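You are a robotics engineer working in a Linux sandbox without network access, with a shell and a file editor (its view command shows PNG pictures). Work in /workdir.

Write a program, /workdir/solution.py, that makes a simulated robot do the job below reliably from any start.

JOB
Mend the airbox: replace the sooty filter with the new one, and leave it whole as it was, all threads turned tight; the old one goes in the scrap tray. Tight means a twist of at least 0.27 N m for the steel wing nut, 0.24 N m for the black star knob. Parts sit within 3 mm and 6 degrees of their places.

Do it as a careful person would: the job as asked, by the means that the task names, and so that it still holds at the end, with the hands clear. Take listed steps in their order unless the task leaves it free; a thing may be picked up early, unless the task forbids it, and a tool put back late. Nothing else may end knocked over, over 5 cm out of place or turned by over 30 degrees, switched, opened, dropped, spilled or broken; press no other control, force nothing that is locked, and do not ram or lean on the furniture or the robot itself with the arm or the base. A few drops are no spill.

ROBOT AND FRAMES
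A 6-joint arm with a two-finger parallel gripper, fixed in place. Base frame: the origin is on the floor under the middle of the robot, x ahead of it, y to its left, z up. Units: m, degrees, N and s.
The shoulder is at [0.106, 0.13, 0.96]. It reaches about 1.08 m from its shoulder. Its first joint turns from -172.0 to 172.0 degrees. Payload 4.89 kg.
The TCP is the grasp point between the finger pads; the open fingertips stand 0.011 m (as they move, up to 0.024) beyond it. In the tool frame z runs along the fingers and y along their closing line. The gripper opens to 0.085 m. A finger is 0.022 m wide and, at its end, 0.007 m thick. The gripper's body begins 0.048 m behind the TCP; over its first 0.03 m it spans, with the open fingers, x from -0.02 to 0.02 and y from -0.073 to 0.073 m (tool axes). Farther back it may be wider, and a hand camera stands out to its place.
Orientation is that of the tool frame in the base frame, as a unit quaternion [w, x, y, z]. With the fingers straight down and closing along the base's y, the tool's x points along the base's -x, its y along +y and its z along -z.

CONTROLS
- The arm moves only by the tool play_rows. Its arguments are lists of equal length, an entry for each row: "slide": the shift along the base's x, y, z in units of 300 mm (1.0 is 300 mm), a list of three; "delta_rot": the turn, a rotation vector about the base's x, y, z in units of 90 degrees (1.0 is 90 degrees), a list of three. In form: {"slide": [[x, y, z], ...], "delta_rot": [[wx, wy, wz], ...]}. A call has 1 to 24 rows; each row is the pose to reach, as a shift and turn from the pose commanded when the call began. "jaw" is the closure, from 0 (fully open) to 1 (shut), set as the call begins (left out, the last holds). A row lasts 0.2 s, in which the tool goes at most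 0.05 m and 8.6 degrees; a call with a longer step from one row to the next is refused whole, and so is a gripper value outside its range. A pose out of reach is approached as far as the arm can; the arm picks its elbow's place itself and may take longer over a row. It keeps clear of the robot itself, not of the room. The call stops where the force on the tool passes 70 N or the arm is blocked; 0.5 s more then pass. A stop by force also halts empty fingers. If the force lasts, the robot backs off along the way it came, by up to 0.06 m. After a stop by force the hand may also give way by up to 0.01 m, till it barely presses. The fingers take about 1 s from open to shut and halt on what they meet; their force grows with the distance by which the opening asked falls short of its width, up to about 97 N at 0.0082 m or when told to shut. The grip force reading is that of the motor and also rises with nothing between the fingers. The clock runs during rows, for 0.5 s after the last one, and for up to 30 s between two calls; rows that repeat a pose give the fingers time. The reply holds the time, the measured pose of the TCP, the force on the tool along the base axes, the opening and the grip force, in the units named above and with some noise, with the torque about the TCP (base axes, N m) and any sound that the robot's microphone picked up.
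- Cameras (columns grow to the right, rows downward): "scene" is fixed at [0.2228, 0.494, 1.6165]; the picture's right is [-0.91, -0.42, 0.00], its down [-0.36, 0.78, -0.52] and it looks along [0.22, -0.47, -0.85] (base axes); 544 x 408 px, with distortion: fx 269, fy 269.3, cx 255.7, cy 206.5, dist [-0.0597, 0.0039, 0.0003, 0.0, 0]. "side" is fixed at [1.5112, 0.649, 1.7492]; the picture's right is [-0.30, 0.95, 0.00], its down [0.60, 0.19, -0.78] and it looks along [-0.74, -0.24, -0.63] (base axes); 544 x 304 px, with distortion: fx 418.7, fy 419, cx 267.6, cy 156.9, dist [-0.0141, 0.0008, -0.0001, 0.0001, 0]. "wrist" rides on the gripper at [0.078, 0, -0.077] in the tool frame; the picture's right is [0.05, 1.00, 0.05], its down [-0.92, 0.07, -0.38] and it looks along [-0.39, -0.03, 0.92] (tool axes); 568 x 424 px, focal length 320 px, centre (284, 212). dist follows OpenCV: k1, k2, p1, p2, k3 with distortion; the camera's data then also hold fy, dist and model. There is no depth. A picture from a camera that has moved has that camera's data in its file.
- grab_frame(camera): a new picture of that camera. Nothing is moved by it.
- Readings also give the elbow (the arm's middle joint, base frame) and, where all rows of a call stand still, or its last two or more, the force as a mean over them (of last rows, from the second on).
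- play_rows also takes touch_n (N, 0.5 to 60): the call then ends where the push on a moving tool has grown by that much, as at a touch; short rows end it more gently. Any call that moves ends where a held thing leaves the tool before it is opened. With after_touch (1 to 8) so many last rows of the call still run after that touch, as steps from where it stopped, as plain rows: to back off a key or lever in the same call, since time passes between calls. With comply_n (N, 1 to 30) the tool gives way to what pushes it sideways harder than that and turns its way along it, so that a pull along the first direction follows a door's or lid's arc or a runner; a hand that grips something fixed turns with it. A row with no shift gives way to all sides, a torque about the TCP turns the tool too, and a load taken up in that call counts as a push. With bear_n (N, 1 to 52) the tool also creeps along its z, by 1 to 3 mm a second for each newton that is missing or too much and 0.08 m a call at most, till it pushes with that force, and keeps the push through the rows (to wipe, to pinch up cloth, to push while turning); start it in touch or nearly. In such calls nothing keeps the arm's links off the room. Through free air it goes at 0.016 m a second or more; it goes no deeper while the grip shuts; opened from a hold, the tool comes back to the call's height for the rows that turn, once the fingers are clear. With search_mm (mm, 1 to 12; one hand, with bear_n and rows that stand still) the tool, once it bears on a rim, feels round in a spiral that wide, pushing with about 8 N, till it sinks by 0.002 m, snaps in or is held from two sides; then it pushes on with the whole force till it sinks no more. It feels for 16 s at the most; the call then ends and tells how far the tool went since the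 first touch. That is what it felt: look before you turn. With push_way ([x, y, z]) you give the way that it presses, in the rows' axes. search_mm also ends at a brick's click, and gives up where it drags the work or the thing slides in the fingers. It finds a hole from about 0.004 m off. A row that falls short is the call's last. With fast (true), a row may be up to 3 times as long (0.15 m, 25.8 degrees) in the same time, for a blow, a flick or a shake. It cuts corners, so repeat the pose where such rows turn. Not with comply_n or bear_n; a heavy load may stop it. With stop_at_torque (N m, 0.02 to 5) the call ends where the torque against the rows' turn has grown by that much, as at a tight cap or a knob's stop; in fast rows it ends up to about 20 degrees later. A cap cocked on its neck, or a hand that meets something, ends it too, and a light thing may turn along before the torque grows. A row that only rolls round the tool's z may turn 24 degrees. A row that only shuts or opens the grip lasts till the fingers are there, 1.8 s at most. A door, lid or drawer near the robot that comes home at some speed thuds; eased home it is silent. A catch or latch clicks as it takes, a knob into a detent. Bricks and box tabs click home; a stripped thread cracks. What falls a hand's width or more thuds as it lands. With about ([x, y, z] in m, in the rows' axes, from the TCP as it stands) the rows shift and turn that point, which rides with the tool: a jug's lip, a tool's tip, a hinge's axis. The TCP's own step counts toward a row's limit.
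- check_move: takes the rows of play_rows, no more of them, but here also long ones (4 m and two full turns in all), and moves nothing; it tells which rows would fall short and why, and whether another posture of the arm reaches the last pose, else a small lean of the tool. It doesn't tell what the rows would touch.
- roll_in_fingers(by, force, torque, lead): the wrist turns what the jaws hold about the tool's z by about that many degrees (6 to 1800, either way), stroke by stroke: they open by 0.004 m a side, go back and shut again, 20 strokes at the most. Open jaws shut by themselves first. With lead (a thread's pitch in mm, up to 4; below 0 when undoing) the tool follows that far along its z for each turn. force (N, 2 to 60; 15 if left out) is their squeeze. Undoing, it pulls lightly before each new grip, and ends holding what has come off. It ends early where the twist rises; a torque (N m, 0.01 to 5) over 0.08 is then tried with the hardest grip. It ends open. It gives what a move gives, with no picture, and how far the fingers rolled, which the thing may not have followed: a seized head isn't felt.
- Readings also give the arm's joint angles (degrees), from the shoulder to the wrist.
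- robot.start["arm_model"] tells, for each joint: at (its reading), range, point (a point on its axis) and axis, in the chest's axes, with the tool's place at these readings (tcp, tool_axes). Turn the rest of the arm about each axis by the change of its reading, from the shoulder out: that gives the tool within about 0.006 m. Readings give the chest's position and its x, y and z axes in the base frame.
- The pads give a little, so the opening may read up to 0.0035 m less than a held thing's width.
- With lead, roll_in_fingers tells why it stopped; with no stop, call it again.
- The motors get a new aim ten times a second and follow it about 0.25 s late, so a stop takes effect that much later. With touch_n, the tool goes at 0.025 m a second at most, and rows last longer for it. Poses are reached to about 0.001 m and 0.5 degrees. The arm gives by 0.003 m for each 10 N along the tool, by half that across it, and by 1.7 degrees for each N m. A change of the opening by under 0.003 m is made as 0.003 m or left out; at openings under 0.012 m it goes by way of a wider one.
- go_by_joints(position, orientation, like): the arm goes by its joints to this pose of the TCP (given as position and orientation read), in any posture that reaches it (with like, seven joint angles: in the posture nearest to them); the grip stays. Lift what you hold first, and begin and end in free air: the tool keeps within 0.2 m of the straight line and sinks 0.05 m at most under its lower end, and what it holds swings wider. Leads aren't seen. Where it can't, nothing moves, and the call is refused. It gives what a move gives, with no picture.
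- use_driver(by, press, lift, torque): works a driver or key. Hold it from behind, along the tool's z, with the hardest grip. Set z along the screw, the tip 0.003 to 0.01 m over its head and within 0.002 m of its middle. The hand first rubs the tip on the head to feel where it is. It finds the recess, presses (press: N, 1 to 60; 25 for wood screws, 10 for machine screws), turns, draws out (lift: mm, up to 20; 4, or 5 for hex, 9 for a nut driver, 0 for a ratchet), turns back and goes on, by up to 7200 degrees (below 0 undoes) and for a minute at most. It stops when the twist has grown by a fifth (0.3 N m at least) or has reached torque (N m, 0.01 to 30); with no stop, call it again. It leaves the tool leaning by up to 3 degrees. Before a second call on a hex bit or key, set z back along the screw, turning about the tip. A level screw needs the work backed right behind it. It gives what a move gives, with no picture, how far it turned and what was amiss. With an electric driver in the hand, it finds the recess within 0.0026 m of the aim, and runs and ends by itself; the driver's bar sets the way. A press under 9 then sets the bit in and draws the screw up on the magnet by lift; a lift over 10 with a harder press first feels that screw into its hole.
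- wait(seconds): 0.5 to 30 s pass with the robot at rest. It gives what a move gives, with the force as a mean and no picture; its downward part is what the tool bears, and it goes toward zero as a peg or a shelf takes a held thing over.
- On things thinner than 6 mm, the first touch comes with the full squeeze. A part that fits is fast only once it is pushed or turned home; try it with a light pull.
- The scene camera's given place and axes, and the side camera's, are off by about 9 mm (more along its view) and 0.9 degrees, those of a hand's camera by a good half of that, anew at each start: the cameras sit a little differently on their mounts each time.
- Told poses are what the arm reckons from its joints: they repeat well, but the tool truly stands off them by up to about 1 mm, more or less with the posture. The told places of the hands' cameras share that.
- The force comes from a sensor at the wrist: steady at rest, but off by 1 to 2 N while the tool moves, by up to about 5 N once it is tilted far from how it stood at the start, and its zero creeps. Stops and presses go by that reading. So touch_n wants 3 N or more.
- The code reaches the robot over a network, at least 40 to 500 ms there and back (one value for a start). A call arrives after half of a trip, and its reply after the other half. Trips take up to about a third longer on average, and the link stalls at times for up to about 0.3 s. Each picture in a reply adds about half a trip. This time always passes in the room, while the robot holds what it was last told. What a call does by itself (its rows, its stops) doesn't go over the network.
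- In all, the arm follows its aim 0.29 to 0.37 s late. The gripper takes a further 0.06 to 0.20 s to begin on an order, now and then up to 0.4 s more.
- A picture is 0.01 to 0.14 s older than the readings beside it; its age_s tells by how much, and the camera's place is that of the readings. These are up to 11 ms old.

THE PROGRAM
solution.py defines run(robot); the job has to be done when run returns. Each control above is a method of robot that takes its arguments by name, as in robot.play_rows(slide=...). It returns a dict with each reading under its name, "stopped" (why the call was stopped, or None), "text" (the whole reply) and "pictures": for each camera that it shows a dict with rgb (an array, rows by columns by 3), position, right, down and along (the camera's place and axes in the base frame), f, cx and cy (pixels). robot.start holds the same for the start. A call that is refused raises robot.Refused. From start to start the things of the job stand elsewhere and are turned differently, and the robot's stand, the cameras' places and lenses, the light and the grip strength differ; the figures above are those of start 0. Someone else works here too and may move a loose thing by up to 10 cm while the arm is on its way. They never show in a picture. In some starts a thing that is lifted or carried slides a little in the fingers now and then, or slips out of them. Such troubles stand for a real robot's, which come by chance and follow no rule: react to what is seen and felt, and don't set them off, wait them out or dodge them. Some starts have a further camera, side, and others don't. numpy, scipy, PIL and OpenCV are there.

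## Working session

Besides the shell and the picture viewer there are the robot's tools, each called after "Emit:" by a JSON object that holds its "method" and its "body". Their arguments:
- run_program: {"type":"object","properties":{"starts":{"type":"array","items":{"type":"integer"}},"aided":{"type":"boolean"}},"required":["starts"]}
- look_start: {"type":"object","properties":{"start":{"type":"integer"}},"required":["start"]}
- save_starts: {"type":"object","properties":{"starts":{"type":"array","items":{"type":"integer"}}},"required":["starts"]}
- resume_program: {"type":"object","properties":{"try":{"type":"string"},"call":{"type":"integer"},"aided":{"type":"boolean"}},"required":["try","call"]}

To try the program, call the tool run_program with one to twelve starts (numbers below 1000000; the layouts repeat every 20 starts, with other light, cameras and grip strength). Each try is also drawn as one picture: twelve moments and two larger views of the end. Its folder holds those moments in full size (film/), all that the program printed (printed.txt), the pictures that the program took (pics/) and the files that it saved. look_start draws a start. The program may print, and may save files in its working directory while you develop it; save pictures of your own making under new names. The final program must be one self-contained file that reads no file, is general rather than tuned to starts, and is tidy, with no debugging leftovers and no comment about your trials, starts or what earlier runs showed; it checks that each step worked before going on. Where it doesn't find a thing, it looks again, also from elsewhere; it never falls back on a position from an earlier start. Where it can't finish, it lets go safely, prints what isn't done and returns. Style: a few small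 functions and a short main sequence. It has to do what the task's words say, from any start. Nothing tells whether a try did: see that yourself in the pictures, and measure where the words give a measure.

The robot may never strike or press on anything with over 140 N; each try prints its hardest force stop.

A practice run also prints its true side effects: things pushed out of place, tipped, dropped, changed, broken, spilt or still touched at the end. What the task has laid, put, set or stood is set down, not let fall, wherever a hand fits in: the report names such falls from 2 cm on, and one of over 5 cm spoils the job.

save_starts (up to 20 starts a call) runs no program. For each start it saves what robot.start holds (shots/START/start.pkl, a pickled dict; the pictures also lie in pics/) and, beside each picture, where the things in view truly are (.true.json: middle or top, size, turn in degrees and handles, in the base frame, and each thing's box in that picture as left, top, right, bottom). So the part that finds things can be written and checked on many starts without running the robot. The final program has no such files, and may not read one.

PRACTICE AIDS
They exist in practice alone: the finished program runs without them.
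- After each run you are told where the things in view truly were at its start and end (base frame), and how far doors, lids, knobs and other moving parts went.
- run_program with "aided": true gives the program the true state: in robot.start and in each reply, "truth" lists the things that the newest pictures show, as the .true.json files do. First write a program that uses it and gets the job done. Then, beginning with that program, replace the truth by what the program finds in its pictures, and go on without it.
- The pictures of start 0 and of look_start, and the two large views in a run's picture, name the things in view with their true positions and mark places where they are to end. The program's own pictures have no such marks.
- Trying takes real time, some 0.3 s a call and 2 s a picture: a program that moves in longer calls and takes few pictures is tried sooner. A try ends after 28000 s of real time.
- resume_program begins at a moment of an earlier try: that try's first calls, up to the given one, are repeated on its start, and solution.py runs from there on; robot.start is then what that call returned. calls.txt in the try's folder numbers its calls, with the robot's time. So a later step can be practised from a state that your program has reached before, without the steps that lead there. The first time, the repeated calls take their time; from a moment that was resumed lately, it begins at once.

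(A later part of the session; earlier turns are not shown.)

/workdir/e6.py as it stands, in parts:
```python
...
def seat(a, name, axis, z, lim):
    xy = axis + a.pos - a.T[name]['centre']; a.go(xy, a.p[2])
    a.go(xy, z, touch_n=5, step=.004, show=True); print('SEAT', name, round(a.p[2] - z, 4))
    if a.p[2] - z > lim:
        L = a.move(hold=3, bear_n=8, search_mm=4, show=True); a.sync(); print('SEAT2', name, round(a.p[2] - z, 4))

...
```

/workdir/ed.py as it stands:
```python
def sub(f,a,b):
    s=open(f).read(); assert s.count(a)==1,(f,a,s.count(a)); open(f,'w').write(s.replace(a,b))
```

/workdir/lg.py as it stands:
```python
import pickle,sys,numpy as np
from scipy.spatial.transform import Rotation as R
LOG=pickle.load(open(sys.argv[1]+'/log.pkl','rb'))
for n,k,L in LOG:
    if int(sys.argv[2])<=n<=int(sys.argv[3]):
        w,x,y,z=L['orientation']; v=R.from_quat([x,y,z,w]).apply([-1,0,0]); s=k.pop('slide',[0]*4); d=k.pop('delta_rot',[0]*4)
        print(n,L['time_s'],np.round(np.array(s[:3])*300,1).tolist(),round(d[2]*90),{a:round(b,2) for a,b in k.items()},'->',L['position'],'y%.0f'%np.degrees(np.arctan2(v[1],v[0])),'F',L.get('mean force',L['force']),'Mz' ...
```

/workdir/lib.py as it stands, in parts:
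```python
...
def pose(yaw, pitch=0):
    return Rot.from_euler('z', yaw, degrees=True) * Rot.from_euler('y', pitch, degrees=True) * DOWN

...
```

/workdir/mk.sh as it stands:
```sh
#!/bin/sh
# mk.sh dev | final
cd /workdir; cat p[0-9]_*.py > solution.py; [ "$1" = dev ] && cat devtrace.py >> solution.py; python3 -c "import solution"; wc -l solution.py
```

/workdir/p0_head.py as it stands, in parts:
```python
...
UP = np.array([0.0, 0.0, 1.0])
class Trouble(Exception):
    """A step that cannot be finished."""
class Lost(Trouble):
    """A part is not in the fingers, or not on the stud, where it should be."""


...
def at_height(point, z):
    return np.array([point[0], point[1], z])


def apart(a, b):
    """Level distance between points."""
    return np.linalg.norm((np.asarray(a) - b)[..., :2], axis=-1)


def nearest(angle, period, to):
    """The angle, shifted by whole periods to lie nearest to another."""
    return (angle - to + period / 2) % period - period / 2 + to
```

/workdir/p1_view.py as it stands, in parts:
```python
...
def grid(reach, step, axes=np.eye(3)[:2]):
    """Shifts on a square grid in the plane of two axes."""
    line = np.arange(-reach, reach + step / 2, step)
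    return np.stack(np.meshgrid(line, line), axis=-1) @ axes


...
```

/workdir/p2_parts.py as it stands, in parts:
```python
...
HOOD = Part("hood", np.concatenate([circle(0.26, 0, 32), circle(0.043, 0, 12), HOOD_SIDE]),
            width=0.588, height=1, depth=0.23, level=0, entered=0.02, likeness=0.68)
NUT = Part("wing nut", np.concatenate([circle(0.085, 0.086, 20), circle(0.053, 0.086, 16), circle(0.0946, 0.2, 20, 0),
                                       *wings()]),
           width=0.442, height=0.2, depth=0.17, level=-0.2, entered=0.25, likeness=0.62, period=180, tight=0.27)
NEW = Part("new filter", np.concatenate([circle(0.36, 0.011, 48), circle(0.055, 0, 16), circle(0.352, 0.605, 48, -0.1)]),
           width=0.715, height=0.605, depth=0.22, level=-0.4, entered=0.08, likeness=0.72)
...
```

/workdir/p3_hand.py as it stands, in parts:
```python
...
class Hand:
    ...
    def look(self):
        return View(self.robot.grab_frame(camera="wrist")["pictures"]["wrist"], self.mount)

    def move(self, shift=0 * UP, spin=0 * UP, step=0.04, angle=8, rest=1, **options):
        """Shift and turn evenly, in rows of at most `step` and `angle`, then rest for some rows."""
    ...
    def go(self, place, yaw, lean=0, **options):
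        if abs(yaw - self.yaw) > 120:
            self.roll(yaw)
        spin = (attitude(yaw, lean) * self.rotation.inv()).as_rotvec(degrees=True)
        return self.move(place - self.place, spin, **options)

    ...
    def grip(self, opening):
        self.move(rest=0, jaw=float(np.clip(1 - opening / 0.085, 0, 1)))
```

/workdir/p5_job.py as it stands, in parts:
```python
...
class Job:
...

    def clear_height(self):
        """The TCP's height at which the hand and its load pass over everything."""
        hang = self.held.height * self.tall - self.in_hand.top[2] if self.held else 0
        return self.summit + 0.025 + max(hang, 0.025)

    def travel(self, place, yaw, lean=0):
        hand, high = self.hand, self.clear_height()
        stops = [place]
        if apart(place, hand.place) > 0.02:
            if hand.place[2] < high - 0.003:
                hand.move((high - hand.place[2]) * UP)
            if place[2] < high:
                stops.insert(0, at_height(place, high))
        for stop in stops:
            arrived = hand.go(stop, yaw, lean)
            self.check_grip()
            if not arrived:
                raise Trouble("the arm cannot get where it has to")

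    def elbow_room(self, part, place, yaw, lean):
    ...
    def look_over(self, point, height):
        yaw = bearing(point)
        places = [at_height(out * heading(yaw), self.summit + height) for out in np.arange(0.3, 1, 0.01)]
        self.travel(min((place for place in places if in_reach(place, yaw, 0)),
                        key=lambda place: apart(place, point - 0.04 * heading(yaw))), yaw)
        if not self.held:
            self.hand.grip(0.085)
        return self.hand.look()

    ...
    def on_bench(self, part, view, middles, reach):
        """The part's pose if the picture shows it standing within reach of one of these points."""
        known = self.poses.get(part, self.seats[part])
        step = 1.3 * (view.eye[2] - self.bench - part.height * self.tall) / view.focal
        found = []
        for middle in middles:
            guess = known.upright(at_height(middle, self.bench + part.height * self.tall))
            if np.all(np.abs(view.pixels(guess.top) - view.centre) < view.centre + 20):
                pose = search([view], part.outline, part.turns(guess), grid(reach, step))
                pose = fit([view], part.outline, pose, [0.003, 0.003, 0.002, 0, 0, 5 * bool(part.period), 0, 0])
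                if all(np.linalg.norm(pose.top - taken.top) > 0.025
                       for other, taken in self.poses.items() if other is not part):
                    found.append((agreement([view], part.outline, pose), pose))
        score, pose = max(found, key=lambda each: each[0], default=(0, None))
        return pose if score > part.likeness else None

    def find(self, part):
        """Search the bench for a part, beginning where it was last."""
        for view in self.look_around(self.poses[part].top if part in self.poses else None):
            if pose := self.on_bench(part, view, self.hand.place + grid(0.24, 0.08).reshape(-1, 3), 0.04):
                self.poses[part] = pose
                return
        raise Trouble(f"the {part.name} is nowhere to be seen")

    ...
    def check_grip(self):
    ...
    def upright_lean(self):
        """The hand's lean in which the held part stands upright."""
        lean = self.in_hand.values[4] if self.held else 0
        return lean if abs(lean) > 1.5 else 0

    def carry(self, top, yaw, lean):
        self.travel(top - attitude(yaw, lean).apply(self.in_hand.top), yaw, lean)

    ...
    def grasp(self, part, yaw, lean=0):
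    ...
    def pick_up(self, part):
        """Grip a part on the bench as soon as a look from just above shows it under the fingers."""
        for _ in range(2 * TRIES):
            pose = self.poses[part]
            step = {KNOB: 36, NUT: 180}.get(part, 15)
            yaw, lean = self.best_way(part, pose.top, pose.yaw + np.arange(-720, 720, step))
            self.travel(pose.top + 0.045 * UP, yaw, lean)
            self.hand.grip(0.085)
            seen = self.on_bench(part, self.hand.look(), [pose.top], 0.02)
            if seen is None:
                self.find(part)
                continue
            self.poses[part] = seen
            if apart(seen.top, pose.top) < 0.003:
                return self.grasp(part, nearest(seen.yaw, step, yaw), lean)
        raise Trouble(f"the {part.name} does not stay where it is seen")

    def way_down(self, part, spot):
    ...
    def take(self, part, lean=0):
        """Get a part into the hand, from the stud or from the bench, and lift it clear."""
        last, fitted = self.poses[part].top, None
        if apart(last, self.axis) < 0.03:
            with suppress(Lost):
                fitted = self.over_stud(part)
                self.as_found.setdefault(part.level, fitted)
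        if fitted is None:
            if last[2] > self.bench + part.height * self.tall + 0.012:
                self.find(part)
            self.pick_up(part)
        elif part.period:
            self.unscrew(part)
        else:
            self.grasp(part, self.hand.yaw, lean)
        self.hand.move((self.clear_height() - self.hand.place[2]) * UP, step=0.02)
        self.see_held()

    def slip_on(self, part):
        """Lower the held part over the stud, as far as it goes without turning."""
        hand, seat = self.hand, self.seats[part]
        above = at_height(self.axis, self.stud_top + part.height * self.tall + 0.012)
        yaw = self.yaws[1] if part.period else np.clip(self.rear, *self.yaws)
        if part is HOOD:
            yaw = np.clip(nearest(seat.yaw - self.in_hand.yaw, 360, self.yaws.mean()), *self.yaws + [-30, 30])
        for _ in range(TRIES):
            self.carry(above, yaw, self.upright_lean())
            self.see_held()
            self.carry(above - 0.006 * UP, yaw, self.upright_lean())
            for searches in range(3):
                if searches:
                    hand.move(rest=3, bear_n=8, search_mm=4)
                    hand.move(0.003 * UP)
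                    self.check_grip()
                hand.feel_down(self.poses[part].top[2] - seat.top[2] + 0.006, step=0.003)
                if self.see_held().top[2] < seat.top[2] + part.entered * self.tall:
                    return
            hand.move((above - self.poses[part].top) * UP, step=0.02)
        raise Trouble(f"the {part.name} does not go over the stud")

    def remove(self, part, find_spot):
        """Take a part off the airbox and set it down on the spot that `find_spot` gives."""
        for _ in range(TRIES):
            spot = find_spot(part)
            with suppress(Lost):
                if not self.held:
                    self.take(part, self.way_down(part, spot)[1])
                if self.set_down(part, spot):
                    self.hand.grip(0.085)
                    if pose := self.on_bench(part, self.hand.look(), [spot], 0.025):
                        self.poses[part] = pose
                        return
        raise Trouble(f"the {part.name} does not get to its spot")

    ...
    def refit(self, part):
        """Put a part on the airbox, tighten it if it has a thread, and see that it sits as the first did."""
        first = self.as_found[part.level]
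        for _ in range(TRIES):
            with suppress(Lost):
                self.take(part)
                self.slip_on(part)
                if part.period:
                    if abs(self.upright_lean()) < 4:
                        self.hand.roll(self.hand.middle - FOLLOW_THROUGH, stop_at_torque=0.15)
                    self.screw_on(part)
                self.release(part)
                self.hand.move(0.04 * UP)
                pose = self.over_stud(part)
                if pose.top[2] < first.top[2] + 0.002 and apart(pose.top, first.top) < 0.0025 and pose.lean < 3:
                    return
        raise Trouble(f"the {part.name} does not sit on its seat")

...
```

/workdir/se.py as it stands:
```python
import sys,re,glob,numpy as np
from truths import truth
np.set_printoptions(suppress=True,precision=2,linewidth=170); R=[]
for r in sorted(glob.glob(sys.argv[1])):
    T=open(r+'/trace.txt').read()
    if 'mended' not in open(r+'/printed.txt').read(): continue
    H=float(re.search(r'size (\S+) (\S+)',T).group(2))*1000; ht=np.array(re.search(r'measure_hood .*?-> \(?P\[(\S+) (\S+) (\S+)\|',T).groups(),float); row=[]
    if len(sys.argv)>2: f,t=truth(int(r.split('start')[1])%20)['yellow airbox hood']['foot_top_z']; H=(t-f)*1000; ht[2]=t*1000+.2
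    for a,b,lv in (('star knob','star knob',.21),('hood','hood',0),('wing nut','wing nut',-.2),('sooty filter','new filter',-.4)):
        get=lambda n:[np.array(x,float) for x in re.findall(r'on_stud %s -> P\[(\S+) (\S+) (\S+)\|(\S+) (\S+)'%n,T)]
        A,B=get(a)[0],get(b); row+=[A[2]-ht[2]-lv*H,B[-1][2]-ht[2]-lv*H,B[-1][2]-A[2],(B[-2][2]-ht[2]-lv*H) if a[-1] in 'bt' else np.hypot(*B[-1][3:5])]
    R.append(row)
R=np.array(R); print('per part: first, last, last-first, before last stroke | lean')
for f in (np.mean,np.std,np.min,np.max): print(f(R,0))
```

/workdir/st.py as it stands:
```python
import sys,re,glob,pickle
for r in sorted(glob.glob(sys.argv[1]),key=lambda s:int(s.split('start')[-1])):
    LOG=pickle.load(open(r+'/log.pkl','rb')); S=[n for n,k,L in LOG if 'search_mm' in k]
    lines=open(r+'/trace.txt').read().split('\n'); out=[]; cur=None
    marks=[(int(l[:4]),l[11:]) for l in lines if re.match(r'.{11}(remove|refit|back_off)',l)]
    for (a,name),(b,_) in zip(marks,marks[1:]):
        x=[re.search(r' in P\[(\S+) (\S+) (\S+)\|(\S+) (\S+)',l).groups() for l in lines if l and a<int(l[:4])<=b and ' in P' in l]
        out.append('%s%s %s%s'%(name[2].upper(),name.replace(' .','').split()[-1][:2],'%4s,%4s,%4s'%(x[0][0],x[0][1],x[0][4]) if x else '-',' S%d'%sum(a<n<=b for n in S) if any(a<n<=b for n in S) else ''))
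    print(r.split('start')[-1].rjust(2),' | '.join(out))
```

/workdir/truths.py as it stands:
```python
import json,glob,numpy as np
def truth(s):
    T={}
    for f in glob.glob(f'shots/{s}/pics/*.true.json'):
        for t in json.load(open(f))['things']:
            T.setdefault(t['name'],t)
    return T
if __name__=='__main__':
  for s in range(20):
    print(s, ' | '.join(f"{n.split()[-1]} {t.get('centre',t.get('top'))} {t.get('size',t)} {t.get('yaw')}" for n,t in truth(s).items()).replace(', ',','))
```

```bash
cd /workdir && python3 - <<'E'
from ed import sub
import glob
sub('p0_head.py','"""A part is not in the fingers, or not on the stud, where it should be."""','"""Something has gone wrong in a step that can be begun again."""')
f='p5_job.py'
sub(f,'''        hand, high = self.hand, self.clear_height()
        stops = [place]
        if apart(place, hand.place) > 0.02:
            if hand.place[2] < high - 0.003:
                hand.move((high - hand.place[2]) * UP)
            if place[2] < high:
                stops.insert(0, at_height(place, high))
        for stop in stops:
            arrived = hand.go(stop, yaw, lean)
            self.check_grip()
            if not arrived:
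                raise Trouble("the arm cannot get where it has to")
''','''        """Go up, across and down, feeling the way once among the things on the bench."""
        hand, high, low = self.hand, self.clear_of(self.summit), self.clear_of(self.bench + self.tall) - 0.015
        stops = [place]
        if apart(place, hand.place) > 0.02 or abs(yaw - hand.yaw) > 20:
            if hand.place[2] < high - 0.003:
                hand.move((high - hand.place[2]) * UP)
            stops = [at_height(place, z) for z in (high, low) if z > place[2]] + stops
        for stop in stops:
            arrived = hand.go(stop, yaw, lean, **(dict(step=0.004, touch_n=8) if stop[2] < low else {}))
            self.check_grip()
            if not arrived:
                raise Lost("the hand does not get where it has to")
''')
sub(f,'''    def clear_height(self):
        """The TCP's height at which the hand and its load pass over everything."""''','''    def clear_of(self, level):
        """The TCP's height at which the hand and its load pass well over a level."""''')
sub(f,'return self.summit + 0.025 + max(hang, 0.025)','return level + 0.025 + max(hang, 0.025)')
sub(f,'self.hand.move((self.clear_height() - self.hand.place[2]) * UP, step=0.02)','self.hand.move((self.clear_of(self.summit) - self.hand.place[2]) * UP, step=0.02)')
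sub(f,'''            self.travel(pose.top + 0.045 * UP, yaw, lean)
            self.hand.grip(0.085)
            seen = self.on_bench(part, self.hand.look(), [pose.top], 0.02)
            if seen is None:
                self.find(part)
                continue
            self.poses[part] = seen
            if apart(seen.top, pose.top) < 0.003:
                return self.grasp(part, nearest(seen.yaw, step, yaw), lean)
        raise Trouble(f"the {part.name} does not stay where it is seen")
''','''            with suppress(Lost):
                self.travel(pose.top + 0.045 * UP, yaw, lean)
                self.hand.grip(0.085)
                if seen := self.on_bench(part, self.hand.look(), [pose.top], 0.02):
                    if apart(seen.top, pose.top) < 0.003:
                        return self.grasp(part, nearest(seen.yaw, step, yaw), lean)
                    continue
            self.find(part)
            if part in (NEW, NUT):
                self.find(HOOD)  # it is tall, and may have been moved into the hand's way
        raise Trouble(f"the {part.name} cannot be picked up")
''')
sub(f,'''        return pose if score > part.likeness else None
''','''        if score < part.likeness:
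            return None
        self.poses[part] = pose
        return pose
''')
sub(f,'''            if pose := self.on_bench(part, view, self.hand.place + grid(0.24, 0.08).reshape(-1, 3), 0.04):
                self.poses[part] = pose
                return
''','''            if self.on_bench(part, view, self.hand.place + grid(0.24, 0.08).reshape(-1, 3), 0.04):
                return
''')
sub(f,'''                    if pose := self.on_bench(part, self.hand.look(), [spot], 0.025):
                        self.poses[part] = pose
                        return
''','''                    if self.on_bench(part, self.hand.look(), [spot], 0.025):
                        return
''')
sub(f,'''    def slip_on(self, part):''','''    def fitting_yaw(self, part):
        """The hand's yaw for bringing the held part to the stud; the hood gets the turn that it had."""
        if part is HOOD:
            yaw = nearest(self.seats[HOOD].yaw - self.in_hand.yaw, 360, self.yaws.mean())
            return np.clip(yaw, self.yaws[0] - 30, self.yaws[1] + 30)
        return self.yaws[1] if part.period else np.clip(self.rear, *self.yaws)

    def slip_on(self, part):''')
sub(f,'''        yaw = self.yaws[1] if part.period else np.clip(self.rear, *self.yaws)
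        if part is HOOD:
            yaw = np.clip(nearest(seat.yaw - self.in_hand.yaw, 360, self.yaws.mean()), *self.yaws + [-30, 30])
''','')
sub(f,'self.carry(above, yaw, self.upright_lean())','self.carry(above, self.fitting_yaw(part), self.upright_lean())')
sub(f,'self.carry(above - 0.006 * UP, yaw, self.upright_lean())','self.carry(above - 0.006 * UP, self.fitting_yaw(part), self.upright_lean())')
sub(f,'''                self.take(part)
                self.slip_on(part)''','''                if not self.held:
                    self.take(part)
                self.slip_on(part)''')
for g in glob.glob('p[0-5]_*.py'):
    s=open(g).read(); open(g,'w').write(s.replace('Lost','Mishap'))
E
sed -n '/def on_bench/,/def find/p' p5_job.py; ./mk.sh dev
```

```text
    def on_bench(self, part, view, middles, reach):
        """The part's pose if the picture shows it standing within reach of one of these points."""
        known = self.poses.get(part, self.seats[part])
        step = 1.3 * (view.eye[2] - self.bench - part.height * self.tall) / view.focal
        found = []
        for middle in middles:
            guess = known.upright(at_height(middle, self.bench + part.height * self.tall))
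            if np.all(np.abs(view.pixels(guess.top) - view.centre) < view.centre + 20):
                pose = search([view], part.outline, part.turns(guess), grid(reach, step))
                pose = fit([view], part.outline, pose, [0.003, 0.003, 0.002, 0, 0, 5 * bool(part.period), 0, 0])
                if all(np.linalg.norm(pose.top - taken.top) > 0.025
                       for other, taken in self.poses.items() if other is not part):
                    found.append((agreement([view], part.outline, pose), pose))
        score, pose = max(found, key=lambda each: each[0], default=(0, None))
        if score < part.likeness:
            return None
        self.poses[part] = pose
        return pose

    def find(self, part):
988 solution.py
```

```bash
cd /workdir && ./mk.sh dev && grep -c Mishap solution.py && grep -n 'clear_height\|Lost' solution.py; cat > chk.sh <<'E'
#!/bin/sh
cd /workdir; python3 st.py "runs/$1*" | grep -oE '^..|F[a-z]* [^|]*S[0-9]' | sed -E 's/ .*(S[0-9])/\1/' | tr '\n' ' '; echo; python3 se.py "runs/$1*" | tail -2; grep -E '!!|SOUND|REACH|  find ' runs/$1*/trace.txt | grep -v ' find new' | cut -c10-130 | sed 's,/trace.txt,,'
E
chmod +x chk.sh
```

```text
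988 solution.py
10
```

Emit:
{"method": "run_program", "body": {"starts": [40,41,43,44,48,49,50,51,52,53,54,55]}}

```text
start 40: the program ran to its end; ended at 1132 s after 628 calls; force stops 0; side effects: none; picture: runs/022_start40/film.png
truly, at the start (base frame, m): new filter middle [0.642, 0.434, 0.806], turned -89.0 degrees; yellow airbox hood middle [0.478, 0.456, 0.884], turned 47.0 degrees; black star knob middle [0.478, 0.456, 0.934], turned 96.0 degrees; scrap top [0.693, 0.608, 0.786], turned -112.0 degrees
truly, at the end (base frame, m): new filter middle [0.478, 0.456, 0.868], turned -78.0 degrees; yellow airbox hood middle [0.478, 0.456, 0.884], turned 47.0 degrees; black star knob middle [0.478, 0.456, 0.933], turned -60.0 degrees; sooty filter middle [0.692, 0.611, 0.81], turned -28.0 degrees; scrap top [0.693, 0.608, 0.786], turned -112.0 degrees; airbox leaflet middle [0.267, 0.589, 0.919], turned 46.0 degrees; scrap tray middle [0.693, 0.608, 0.797], turned -112.0 degrees
The airbox is mended.

start 41: the program ran to its end; ended at 1010 s after 539 calls; force stops 0; side effects: none; picture: runs/022_start41/film.png
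truly, at the start (base frame, m): new filter middle [0.71, 0.496, 0.749], turned -71.0 degrees; yellow airbox hood middle [0.555, 0.469, 0.825], turned 43.0 degrees; black star knob middle [0.555, 0.469, 0.876], turned 40.0 degrees; scrap top [0.671, 0.67, 0.729], turned 37.0 degrees; door lever middle [-0.04, 0.472, 0.979], turned to -0.0 degrees (shut 0.0, open 40.0); door middle [-0.235, 0.292, 0.959], turned to 0.0 degrees (shut 0.0, open 100.0)
truly, at the end (base frame, m): new filter middle [0.554, 0.469, 0.809], turned -69.0 degrees; yellow airbox hood middle [0.554, 0.469, 0.825], turned 42.0 degrees; black star knob middle [0.555, 0.469, 0.874], turned 177.0 degrees; sooty filter middle [0.672, 0.674, 0.754], turned -32.0 degrees; scrap top [0.671, 0.67, 0.729], turned 37.0 degrees; airbox leaflet middle [0.424, 0.698, 0.844], turned 42.0 degrees; scrap tray middle [0.671, 0.67, 0.74], turned 37.0 degrees
truly, parts that move: door lever turns from 0 (shut) to 40 (open) degrees: -0 at the start, -0 to -0 on the way, -0 at the end; door turns from 0 (shut) to 100 (open) degrees: 0 at the start, 0 to 0 on the way, 0 at the end
The airbox is mended.

start 43: the program ran to its end; ended at 1060 s after 591 calls; force stops 0; side effects: none; picture: runs/022_start43/film.png
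truly, at the start (base frame, m): new filter middle [0.669, 0.396, 0.705], turned -86.0 degrees; yellow airbox hood middle [0.426, 0.424, 0.782], turned 45.0 degrees; black star knob middle [0.426, 0.424, 0.832], turned -9.0 degrees; scrap top [0.592, 0.58, 0.684], turned 57.0 degrees; door lever middle [-0.197, 0.435, 0.997], turned to -0.0 degrees (shut 0.0, open 40.0); airbox leaflet middle [0.272, 0.635, 0.81], turned 36.0 degrees
truly, at the end (base frame, m): new filter middle [0.427, 0.424, 0.765], turned -79.0 degrees; yellow airbox hood middle [0.426, 0.424, 0.781], turned 45.0 degrees; black star knob middle [0.426, 0.424, 0.831], turned -135.0 degrees; sooty filter middle [0.592, 0.581, 0.709], turned 45.0 degrees; scrap top [0.592, 0.58, 0.684], turned 57.0 degrees; airbox leaflet middle [0.272, 0.635, 0.81], turned 36.0 degrees; scrap tray middle [0.592, 0.58, 0.696], turned 57.0 degrees
truly, parts that move: door lever turns from 0 (shut) to 40 (open) degrees: -0 at the start, -0 to -0 on the way, -0 at the end
The airbox is mended.

start 44: the program ran to its end; ended at 1065 s after 595 calls; force stops 0; side effects: none; picture: runs/022_start44/film.png
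truly, at the start (base frame, m): new filter middle [0.705, 0.436, 0.882], turned -62.0 degrees; yellow airbox hood middle [0.493, 0.44, 0.968], turned 38.0 degrees; black star knob middle [0.493, 0.44, 1.023], turned 63.0 degrees; scrap top [0.597, 0.588, 0.86], turned 33.0 degrees
truly, at the end (base frame, m): new filter middle [0.493, 0.44, 0.95], turned -62.0 degrees; yellow airbox hood middle [0.492, 0.441, 0.968], turned 38.0 degrees; black star knob middle [0.493, 0.44, 1.022], turned 98.0 degrees; sooty filter middle [0.596, 0.592, 0.887], turned 38.0 degrees; scrap top [0.597, 0.588, 0.86], turned 33.0 degrees; airbox leaflet middle [0.355, 0.656, 1.007], turned 39.0 degrees; scrap tray middle [0.597, 0.588, 0.872], turned 33.0 degrees
The airbox is mended.

start 48: the program ran to its end; ended at 1255 s after 598 calls; force stops 0; side effects: none; picture: runs/022_start48/film.png
truly, at the start (base frame, m): new filter middle [0.659, 0.494, 0.712], turned -11.0 degrees; yellow airbox hood middle [0.517, 0.5, 0.781], turned 46.0 degrees; black star knob middle [0.517, 0.5, 0.827], turned 103.0 degrees; scrap top [0.621, 0.626, 0.694], turned 46.0 degrees; door lever middle [-0.144, 0.437, 0.906], turned to -0.0 degrees (shut 0.0, open 40.0)
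truly, at the end (base frame, m): new filter middle [0.517, 0.5, 0.766], turned -9.0 degrees; yellow airbox hood middle [0.517, 0.5, 0.781], turned 46.0 degrees; black star knob middle [0.517, 0.5, 0.825], turned -173.0 degrees; sooty filter middle [0.619, 0.628, 0.716], turned 48.0 degrees; scrap top [0.621, 0.627, 0.694], turned 46.0 degrees; scrap tray middle [0.621, 0.627, 0.703], turned 46.0 degrees; airbox leaflet middle [0.369, 0.711, 0.811], turned 42.0 degrees; gold friction plate middle [0.783, 0.629, 0.694], turned 80.0 degrees
truly, parts that move: door lever turns from 0 (shut) to 40 (open) degrees: -0 at the start, -0 to -0 on the way, -0 at the end
The airbox is mended.

start 49: the program ran to its end; ended at 1166 s after 570 calls; force stops 0; side effects: none; picture: runs/022_start49/film.png
truly, at the start (base frame, m): new filter middle [0.662, 0.469, 0.774], turned -1.0 degrees; yellow airbox hood middle [0.438, 0.469, 0.857], turned 50.0 degrees; black star knob middle [0.438, 0.469, 0.916], turned -116.0 degrees; scrap top [0.591, 0.605, 0.75], turned 72.0 degrees
truly, at the end (base frame, m): new filter middle [0.438, 0.47, 0.838], turned 4.0 degrees; yellow airbox hood middle [0.439, 0.469, 0.857], turned 50.0 degrees; black star knob middle [0.438, 0.469, 0.914], turned 109.0 degrees; sooty filter middle [0.591, 0.607, 0.778], turned 50.0 degrees; scrap top [0.592, 0.605, 0.75], turned 72.0 degrees; airbox leaflet middle [0.274, 0.679, 0.886], turned 52.0 degrees; scrap tray middle [0.592, 0.605, 0.761], turned 72.0 degrees
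The airbox is mended.

start 50: the program ran to its end; ended at 1012 s after 571 calls; force stops 0; side effects: none; picture: runs/022_start50/film.png
truly, at the start (base frame, m): new filter middle [0.493, 0.565, 0.659], turned -74.0 degrees; yellow airbox hood middle [0.317, 0.561, 0.729], turned 51.0 degrees; black star knob middle [0.317, 0.561, 0.777], turned 51.0 degrees; scrap top [0.386, 0.468, 0.639], turned -35.0 degrees; scrap tray middle [0.386, 0.468, 0.648], turned -35.0 degrees
truly, at the end (base frame, m): new filter middle [0.317, 0.561, 0.714], turned -82.0 degrees; yellow airbox hood middle [0.317, 0.561, 0.729], turned 51.0 degrees; black star knob middle [0.317, 0.561, 0.777], turned -66.0 degrees; sooty filter middle [0.385, 0.469, 0.663], turned 52.0 degrees; scrap top [0.386, 0.468, 0.639], turned -35.0 degrees; scrap tray middle [0.386, 0.468, 0.648], turned -35.0 degrees; airbox leaflet middle [0.221, 0.754, 0.745], turned 40.0 degrees; gold friction plate middle [0.621, 0.732, 0.639], turned 83.0 degrees; white rope pulley middle [0.541, 0.847, 0.647], turned 95.0 degrees
The airbox is mended.

start 51: the program ran to its end; ended at 983 s after 542 calls; force stops 0; side effects: none; picture: runs/022_start51/film.png
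truly, at the start (base frame, m): new filter middle [0.531, 0.619, 0.806], turned 31.0 degrees; yellow airbox hood middle [0.352, 0.618, 0.889], turned 51.0 degrees; black star knob middle [0.352, 0.618, 0.944], turned 51.0 degrees; scrap top [0.46, 0.826, 0.783], turned 35.0 degrees
truly, at the end (base frame, m): new filter middle [0.352, 0.618, 0.87], turned 24.0 degrees; yellow airbox hood middle [0.352, 0.618, 0.889], turned 52.0 degrees; black star knob middle [0.352, 0.618, 0.944], turned 124.0 degrees; sooty filter middle [0.458, 0.828, 0.811], turned -24.0 degrees; scrap top [0.46, 0.826, 0.783], turned 35.0 degrees; airbox leaflet middle [0.115, 0.783, 0.923], turned 47.0 degrees; scrap tray middle [0.46, 0.826, 0.794], turned 35.0 degrees
The airbox is mended.

start 52: the program ran to its end; ended at 902 s after 518 calls; force stops 0; side effects: none; picture: runs/022_start52/film.png
truly, at the start (base frame, m): new filter middle [0.771, 0.579, 0.721], turned 13.0 degrees; yellow airbox hood middle [0.488, 0.529, 0.797], turned 45.0 degrees; black star knob middle [0.488, 0.529, 0.847], turned 45.0 degrees; scrap top [0.656, 0.698, 0.7], turned 71.0 degrees
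truly, at the end (base frame, m): new filter middle [0.488, 0.529, 0.781], turned 95.0 degrees; yellow airbox hood middle [0.488, 0.529, 0.797], turned 45.0 degrees; black star knob middle [0.488, 0.529, 0.847], turned -169.0 degrees; sooty filter middle [0.656, 0.702, 0.725], turned -30.0 degrees; scrap top [0.656, 0.698, 0.7], turned 71.0 degrees; airbox leaflet middle [0.284, 0.694, 0.832], turned 44.0 degrees; scrap tray middle [0.656, 0.698, 0.711], turned 71.0 degrees
The airbox is mended.

start 53: the program ran to its end; ended at 980 s after 529 calls; force stops 0; side effects: none; picture: runs/022_start53/film.png
truly, at the start (base frame, m): new filter middle [0.691, 0.521, 0.742], turned -148.0 degrees; yellow airbox hood middle [0.506, 0.441, 0.811], turned 40.0 degrees; black star knob middle [0.506, 0.441, 0.857], turned -126.0 degrees; scrap top [0.624, 0.625, 0.723], turned 71.0 degrees
truly, at the end (base frame, m): new filter middle [0.506, 0.441, 0.796], turned -145.0 degrees; yellow airbox hood middle [0.506, 0.442, 0.811], turned 40.0 degrees; black star knob middle [0.506, 0.441, 0.856], turned 78.0 degrees; sooty filter middle [0.623, 0.627, 0.745], turned 40.0 degrees; scrap top [0.625, 0.626, 0.723], turned 71.0 degrees; airbox leaflet middle [0.309, 0.591, 0.837], turned 44.0 degrees; scrap tray middle [0.625, 0.626, 0.733], turned 71.0 degrees
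The airbox is mended.

start 54: the program ran to its end; ended at 1097 s after 609 calls; force stops 0; side effects: none; picture: runs/022_start54/film.png
truly, at the start (base frame, m): new filter middle [0.592, 0.421, 0.787], turned 110.0 degrees; yellow airbox hood middle [0.465, 0.465, 0.866], turned 48.0 degrees; black star knob middle [0.465, 0.465, 0.917], turned 48.0 degrees; scrap top [0.563, 0.588, 0.766], turned 34.0 degrees
truly, at the end (base frame, m): new filter middle [0.465, 0.465, 0.849], turned 107.0 degrees; yellow airbox hood middle [0.466, 0.465, 0.866], turned 47.0 degrees; black star knob middle [0.465, 0.465, 0.917], turned 62.0 degrees; sooty filter middle [0.562, 0.591, 0.792], turned 47.0 degrees; scrap top [0.563, 0.588, 0.766], turned 34.0 degrees; airbox leaflet middle [0.335, 0.666, 0.896], turned 42.0 degrees; scrap tray middle [0.563, 0.588, 0.778], turned 34.0 degrees; gold friction plate middle [0.756, 0.587, 0.766], turned 56.0 degrees
The airbox is mended.

start 55: the program ran to its end; ended at 1129 s after 615 calls; force stops 0; side effects: none; picture: runs/022_start55/film.png
truly, at the start (base frame, m): new filter middle [0.551, 0.651, 0.863], turned -58.0 degrees; yellow airbox hood middle [0.322, 0.572, 0.951], turned 51.0 degrees; black star knob middle [0.322, 0.572, 1.011], turned 51.0 degrees; scrap top [0.427, 0.704, 0.837], turned 61.0 degrees
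truly, at the end (base frame, m): new filter middle [0.321, 0.572, 0.932], turned 2.0 degrees; yellow airbox hood middle [0.322, 0.573, 0.951], turned 52.0 degrees; black star knob middle [0.322, 0.572, 1.011], turned -97.0 degrees; sooty filter middle [0.428, 0.706, 0.867], turned 51.0 degrees; scrap top [0.427, 0.704, 0.837], turned 61.0 degrees; scrap tray middle [0.427, 0.704, 0.849], turned 61.0 degrees; airbox leaflet middle [0.157, 0.832, 0.971], turned 58.0 degrees
The airbox is mended.
```

```bash
cd /workdir; ./chk.sh 022; grep draw_tight runs/022*/trace.txt | sed -E 's/runs.022_start//; s/.trace.txt: *([0-9]+) +[0-9]+ +draw_tight/ \1/; s/-> True//' | cut -c1-130
```

```text
40 41 43 44 48 49 50 51 52 53 54 55 
[-0.26 -0.17 -2.3   0.04  0.1   0.5  -0.3   0.1  -0.64 -0.74 -2.9  -0.7  -0.38 -1.2  -1.3   0.41]
[2.62 0.92 0.3  1.62 1.9  2.4  0.5  0.61 2.52 0.58 0.3  0.36 1.46 0.56 0.1  1.03]
start40: 345   603  see_held !! Mishap('the wing nut is not in the fingers') 0.00
start40: 345   603  find wing nut
start41:   2     0   REACH
start41:   4     2   REACH
start41:   6     6   REACH
start43: 461   809   find star knob
start48:   2     0   REACH
start48:   4     2   REACH
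start48:   6    10   REACH
start48:   8    15   REACH
start48:  10    21   REACH
start50: 449   788   find hood
40 490 wing nut 0  28 30 38 36 46 open 0.0145 F62
40 619 star knob 0.01  10 16 12 -8 12 6 -13 35 37 open 0.0308 F59
41 404 wing nut 0.03  30 31 42 45 open 0.0137 F33
41 530 star knob 0.02  -2 14 14 12 13 20 15 23 28 39 37 open 0.0288 F39
43 425 wing nut 0  21 30 30 30 40 32 41 open 0.0139 F77
43 583 star knob -0.01  -2 10 -6 0 -8 13 -9 -3 -15 -6 -1 30 -16 -11 0 41 24 12 23 7 12 41 open 0.0299 F75
44 465 wing nut 0  29 38 35 43 open 0.0157 F72
44 586 star knob -0.02  0 1 16 11 18 16 31 18 36 open 0.0325 F70
48 461 wing nut -0.03  25 28 31 33 38 42 open 0.012 F86
48 590 star knob -0.02  -9 12 -7 16 3 2 -26 30 31 10 29 31 48 open 0.0263 F84
49 433 wing nut -0.03  32 33 43 51 open 0.014 F72
49 560 star knob -0.05  5 14 22 25 24 35 21 39 open 0.03 F71
50 437 wing nut 0.02  27 30 34 42 open 0.0136 F64
50 563 star knob 0.03  2 8 16 15 8 16 25 28 12 33 36 38 open 0.0297 F62
51 409 wing nut 0.01  31 31 38 44 open 0.0139 F94
51 532 star knob 0.01  -18 11 17 22 14 -7 -1 -3 4 30 40 23 22 40 open 0.03 F92
52 397 wing nut -0.01  33 36 37 42 open 0.0149 F74
52 510 star knob 0.04  16 -4 20 -6 1 7 30 35 41 open 0.0313 F71
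53 395 wing nut 0  8 21 25 24 28 31 38 38 36 46 open 0.0123 F39
53 520 star knob 0  4 11 9 18 23 23 14 23 26 27 32 31 31 31 51 open 0.0276 F38
54 474 wing nut -0.02  29 32 37 40 40 47 open 0.0124 F50
54 600 star knob 0  1 11 14 17 18 21 18 21 28 34 27 38 open 0.0269 F49
55 478 wing nut -0.01  33 41 45 open 0.0143 F58
55 608 star knob 0  0 11 12 15 19 28 34 34 41 open 0.0304 F57
```

```bash
cd /workdir && python3 lg.py runs/022_start43 553 584 | sed -E 's/\[[-0-9., ]*\] (-?[0-9]+) /\1 /' | cut -c1-135; grep -B1 -A9 'see_held !!' runs/022_start40/trace.txt | cut -c1-150; python3 lg.py runs/022_start40 342 345 | cut -c1-170; head -12 runs/022_start48/trace.txt | cut -c1-100; python3 lg.py runs/022_start48 1 14 | cut -c1-90
```

```text
553 1005.2 -79 {'stop_at_torque': 0.09} -> [0.4258, 0.4248, 0.8486] y-75 F [-0.3, 3.5, 0.5] Mz 0.03 0.0296 45.6 
554 1006.6 0 {'jaw': 0.5} -> [0.4264, 0.4239, 0.8486] y-75 F [1.11, 1.41, -0.76] Mz -0.01 0.0425 0.1 
556 1010.0 253 {} -> [0.4263, 0.4238, 0.8485] y179 F [1.1, 0.1, 0.8] Mz 0.0 0.0425 0.1 
557 1011.5 0 {} -> [0.4263, 0.4238, 0.8484] y179 F [1.25, 0.47, 0.8] Mz -0.01 0.0425 0.0 
558 1013.8 0 {'jaw': 0.72} -> [0.4263, 0.424, 0.8485] y179 F [1.17, 0.6, 0.96] Mz -0.03 0.0296 45.6 
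559 1014.7 0 {} -> [0.4263, 0.424, 0.8485] y179 F [0.7, 0.3, 3.6] Mz -0.01 0.0296 46.0 
560 1021.5 -87 {'stop_at_torque': 0.09} -> [0.4262, 0.4238, 0.8483] y92 F [-3.8, 0.0, 4.9] Mz 0.07 0.0296 45.8 
561 1022.7 -87 {'stop_at_torque': 0.09} -> [0.4261, 0.4238, 0.8483] y86 F [-0.7, -0.6, 1.8] Mz -0.01 0.0296 45.7 row 3: the torque grew
562 1024.3 0 {'jaw': 1.0} -> [0.4261, 0.4238, 0.8483] y86 F [0.2, 0.29, 2.06] Mz -0.03 0.0296 74.7 
563 1025.5 -2 {} -> [0.4261, 0.4238, 0.8483] y84 F [3.9, 4.5, 0.1] Mz 0.09 0.0296 75.2 
564 1026.7 -2 {} -> [0.4261, 0.4238, 0.8483] y82 F [-0.6, -3.0, 3.3] Mz -0.07 0.0296 75.0 
565 1027.8 -2 {} -> [0.4261, 0.4238, 0.8483] y80 F [-6.4, -4.1, 7.4] Mz -0.01 0.0296 74.5 
566 1028.9 -2 {} -> [0.426, 0.4238, 0.8483] y78 F [4.0, -2.1, 0.3] Mz -0.09 0.0296 75.5 
567 1030.1 -2 {} -> [0.4261, 0.4237, 0.8483] y76 F [7.0, 4.0, -0.3] Mz 0.12 0.0296 75.1 
568 1031.2 -2 {} -> [0.426, 0.4238, 0.8482] y74 F [5.2, 2.8, -0.1] Mz -0.1 0.0296 75.4 
569 1032.4 -2 {} -> [0.426, 0.4237, 0.8482] y72 F [4.4, 3.1, 0.4] Mz -0.04 0.0296 75.7 
570 1033.5 -2 {} -> [0.426, 0.4237, 0.8481] y70 F [4.3, -1.4, 0.1] Mz -0.16 0.0296 74.9 
571 1034.6 -2 {} -> [0.4262, 0.4235, 0.8479] y68 F [10.4, 3.4, -2.1] Mz -0.07 0.0296 74.9 
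572 1035.8 -2 {} -> [0.4261, 0.4235, 0.8478] y66 F [9.7, 3.3, -1.7] Mz -0.02 0.0296 75.7 
573 1036.9 -2 {} -> [0.4262, 0.4235, 0.8477] y64 F [-0.3, 2.5, 0.7] Mz 0.29 0.0296 75.1 
574 1038.0 -2 {} -> [0.4261, 0.4235, 0.8476] y62 F [7.8, -0.3, 0.1] Mz -0.17 0.0296 75.3 
575 1039.2 -2 {} -> [0.4261, 0.4236, 0.8475] y60 F [2.7, -1.9, 0.2] Mz -0.12 0.0296 75.8 
576 1040.3 -2 {} -> [0.4261, 0.4236, 0.8474] y58 F [0.2, -2.5, 2.4] Mz -0.01 0.0296 75.5 
577 1041.4 -2 {} -> [0.4259, 0.4237, 0.8473] y56 F [-4.5, 2.0, 0.4] Mz 0.4 0.0296 75.0 
578 1042.6 -2 {} -> [0.4259, 0.4237, 0.8471] y54 F [-1.5, -1.9, 1.4] Mz 0.23 0.0296 75.3 
579 1043.7 -2 {} -> [0.4259, 0.4237, 0.847] y52 F [1.5, -2.2, 1.4] Mz 0.11 0.0296 75.1 
580 1044.9 -2 {} -> [0.4259, 0.4237, 0.847] y50 F [0.9, 3.9, 0.1] Mz 0.22 0.0296 74.8 
581 1046.0 -2 {} -> [0.4258, 0.4237, 0.847] y48 F [2.3, -3.3, 0.6] Mz 0.06 0.0296 75.1 
582 1047.1 -2 {} -> [0.4258, 0.4237, 0.8469] y46 F [0.9, -3.1, 0.0] Mz 0.11 0.0296 75.3 
583 1048.3 -2 {} -> [0.4258, 0.4237, 0.8469] y44 F [1.3, -3.9, 0.3] Mz 0.4 0.0299 74.7 
584 1049.6 0 {'jaw': 0.5} -> [0.4262, 0.4237, 0.8482] y44 F [0.86, -0.4, -0.81] Mz -0.02 0.0432 0.0 
 344   600  STOP stopped in row 5: the held thing left the tool; the commanded pose is now the measured one
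 345   603  see_held !! Mishap('the wing nut is not in the fingers') 0.00
 345   603  find wing nut
 350   610   on_bench wing nut . .. 0.04 -> P[557.4 347.6 798.3|0.0 0.0 y-20] a=0.71
 350   610  pick_up wing nut
 350   610   best_way wing nut [0.5574, 0.3476, 0.7983] [-739.6595, -559.6595, -379.6595, -199.6595, -19.6595, 160.3405, 340.3405, 520.3405] -> (160.3
 356   629   on_bench wing nut . . 0.02 -> P[558.3 347.4 798.8|0.0 0.0 y-20] a=0.82
 359   636   grasp wing nut 160.4 0 -> None
 361   639  see_held  -> P[557.1 347.2 984.0|-0.3 -1.8 y-20] a=0.70 in P[0.7 0.1 -9.5|-0.0 1.7 y180] F59
 361   639  slip_on wing nut
 364   642   see_held  -> P[477.8 455.6 964.9|-0.1 0.4 y-15] a=0.74 in P[0.8 -0.2 -9.1|0.2 1.4 y-180] F58
342 597.4 [0.1, -0.1, -36.2] 0 {'touch_n': 6} -> [0.5644, 0.3506, 0.8083] y162 F [-0.3, 0.6, 0.1] Mz 0.01 0.0524 0.0 
343 599.5 [0.0, 0.0, 0.0] 0 {'jaw': 1.0} -> [0.5648, 0.3501, 0.8084] y162 F [-0.28, 0.44, 0.12] Mz 0.01 0.0364 58.6 
344 601.0 [0.0, 0.0, 185.7] 0 {} -> [0.5646, 0.3501, 0.8894] y162 F [-0.8, 0.5, -0.2] Mz -0.02 0.0109 1.4 row 5: the held thing left the tool; th
345 602.8 [0.0, 0.0, 0.0] 0 {'jaw': 0.42} -> [0.5644, 0.35, 0.8896] y162 F [-0.63, 0.57, -0.4] Mz -0.01 0.05 0.1 
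   0     0 survey 
   2     0   REACH
   3     2   spot_airbox . -> None a=0.65
   4     2   REACH
   5    10   spot_airbox . -> None a=0.65
   6    10   REACH
   7    15   spot_airbox . -> None a=0.65
   8    15   REACH
   9    21   spot_airbox . -> None a=0.65
  10    21   REACH
  11    28   spot_airbox . -> None a=0.65
  14    34   spot_airbox . -> P[543.8 532.6 784.7|0.0 0.0 y0] a=0.73
2 2.2 [226.4, -142.6, 50.0] 44 {} -> [0.1548, 0.3856, 1.0842] y16 F [-0.5, 0.3, -0.9] Mz 0
4 9.6 [205.7, -170.1, 32.1] 15 {} -> [0.1549, 0.3856, 1.0843] y16 F [-0.3, 0.3, -0.5] Mz 0
6 14.7 [238.6, -238.9, 32.0] 4 {} -> [0.1549, 0.3856, 1.0843] y16 F [-0.3, 0.3, -0.4] Mz 0
8 21.0 [206.0, -170.8, 32.0] 15 {} -> [0.1549, 0.3857, 1.0843] y16 F [-0.5, 0.1, -0.2] Mz 
10 27.8 [244.8, -256.7, 32.0] 2 {} -> [0.1549, 0.3857, 1.0843] y16 F [-0.5, 0.2, -0.4] Mz 
13 34.1 [201.6, -35.1, 32.0] 29 {} -> [0.3562, 0.35, 1.1161] y45 F [-0.4, -0.1, -0.4] Mz 0
```

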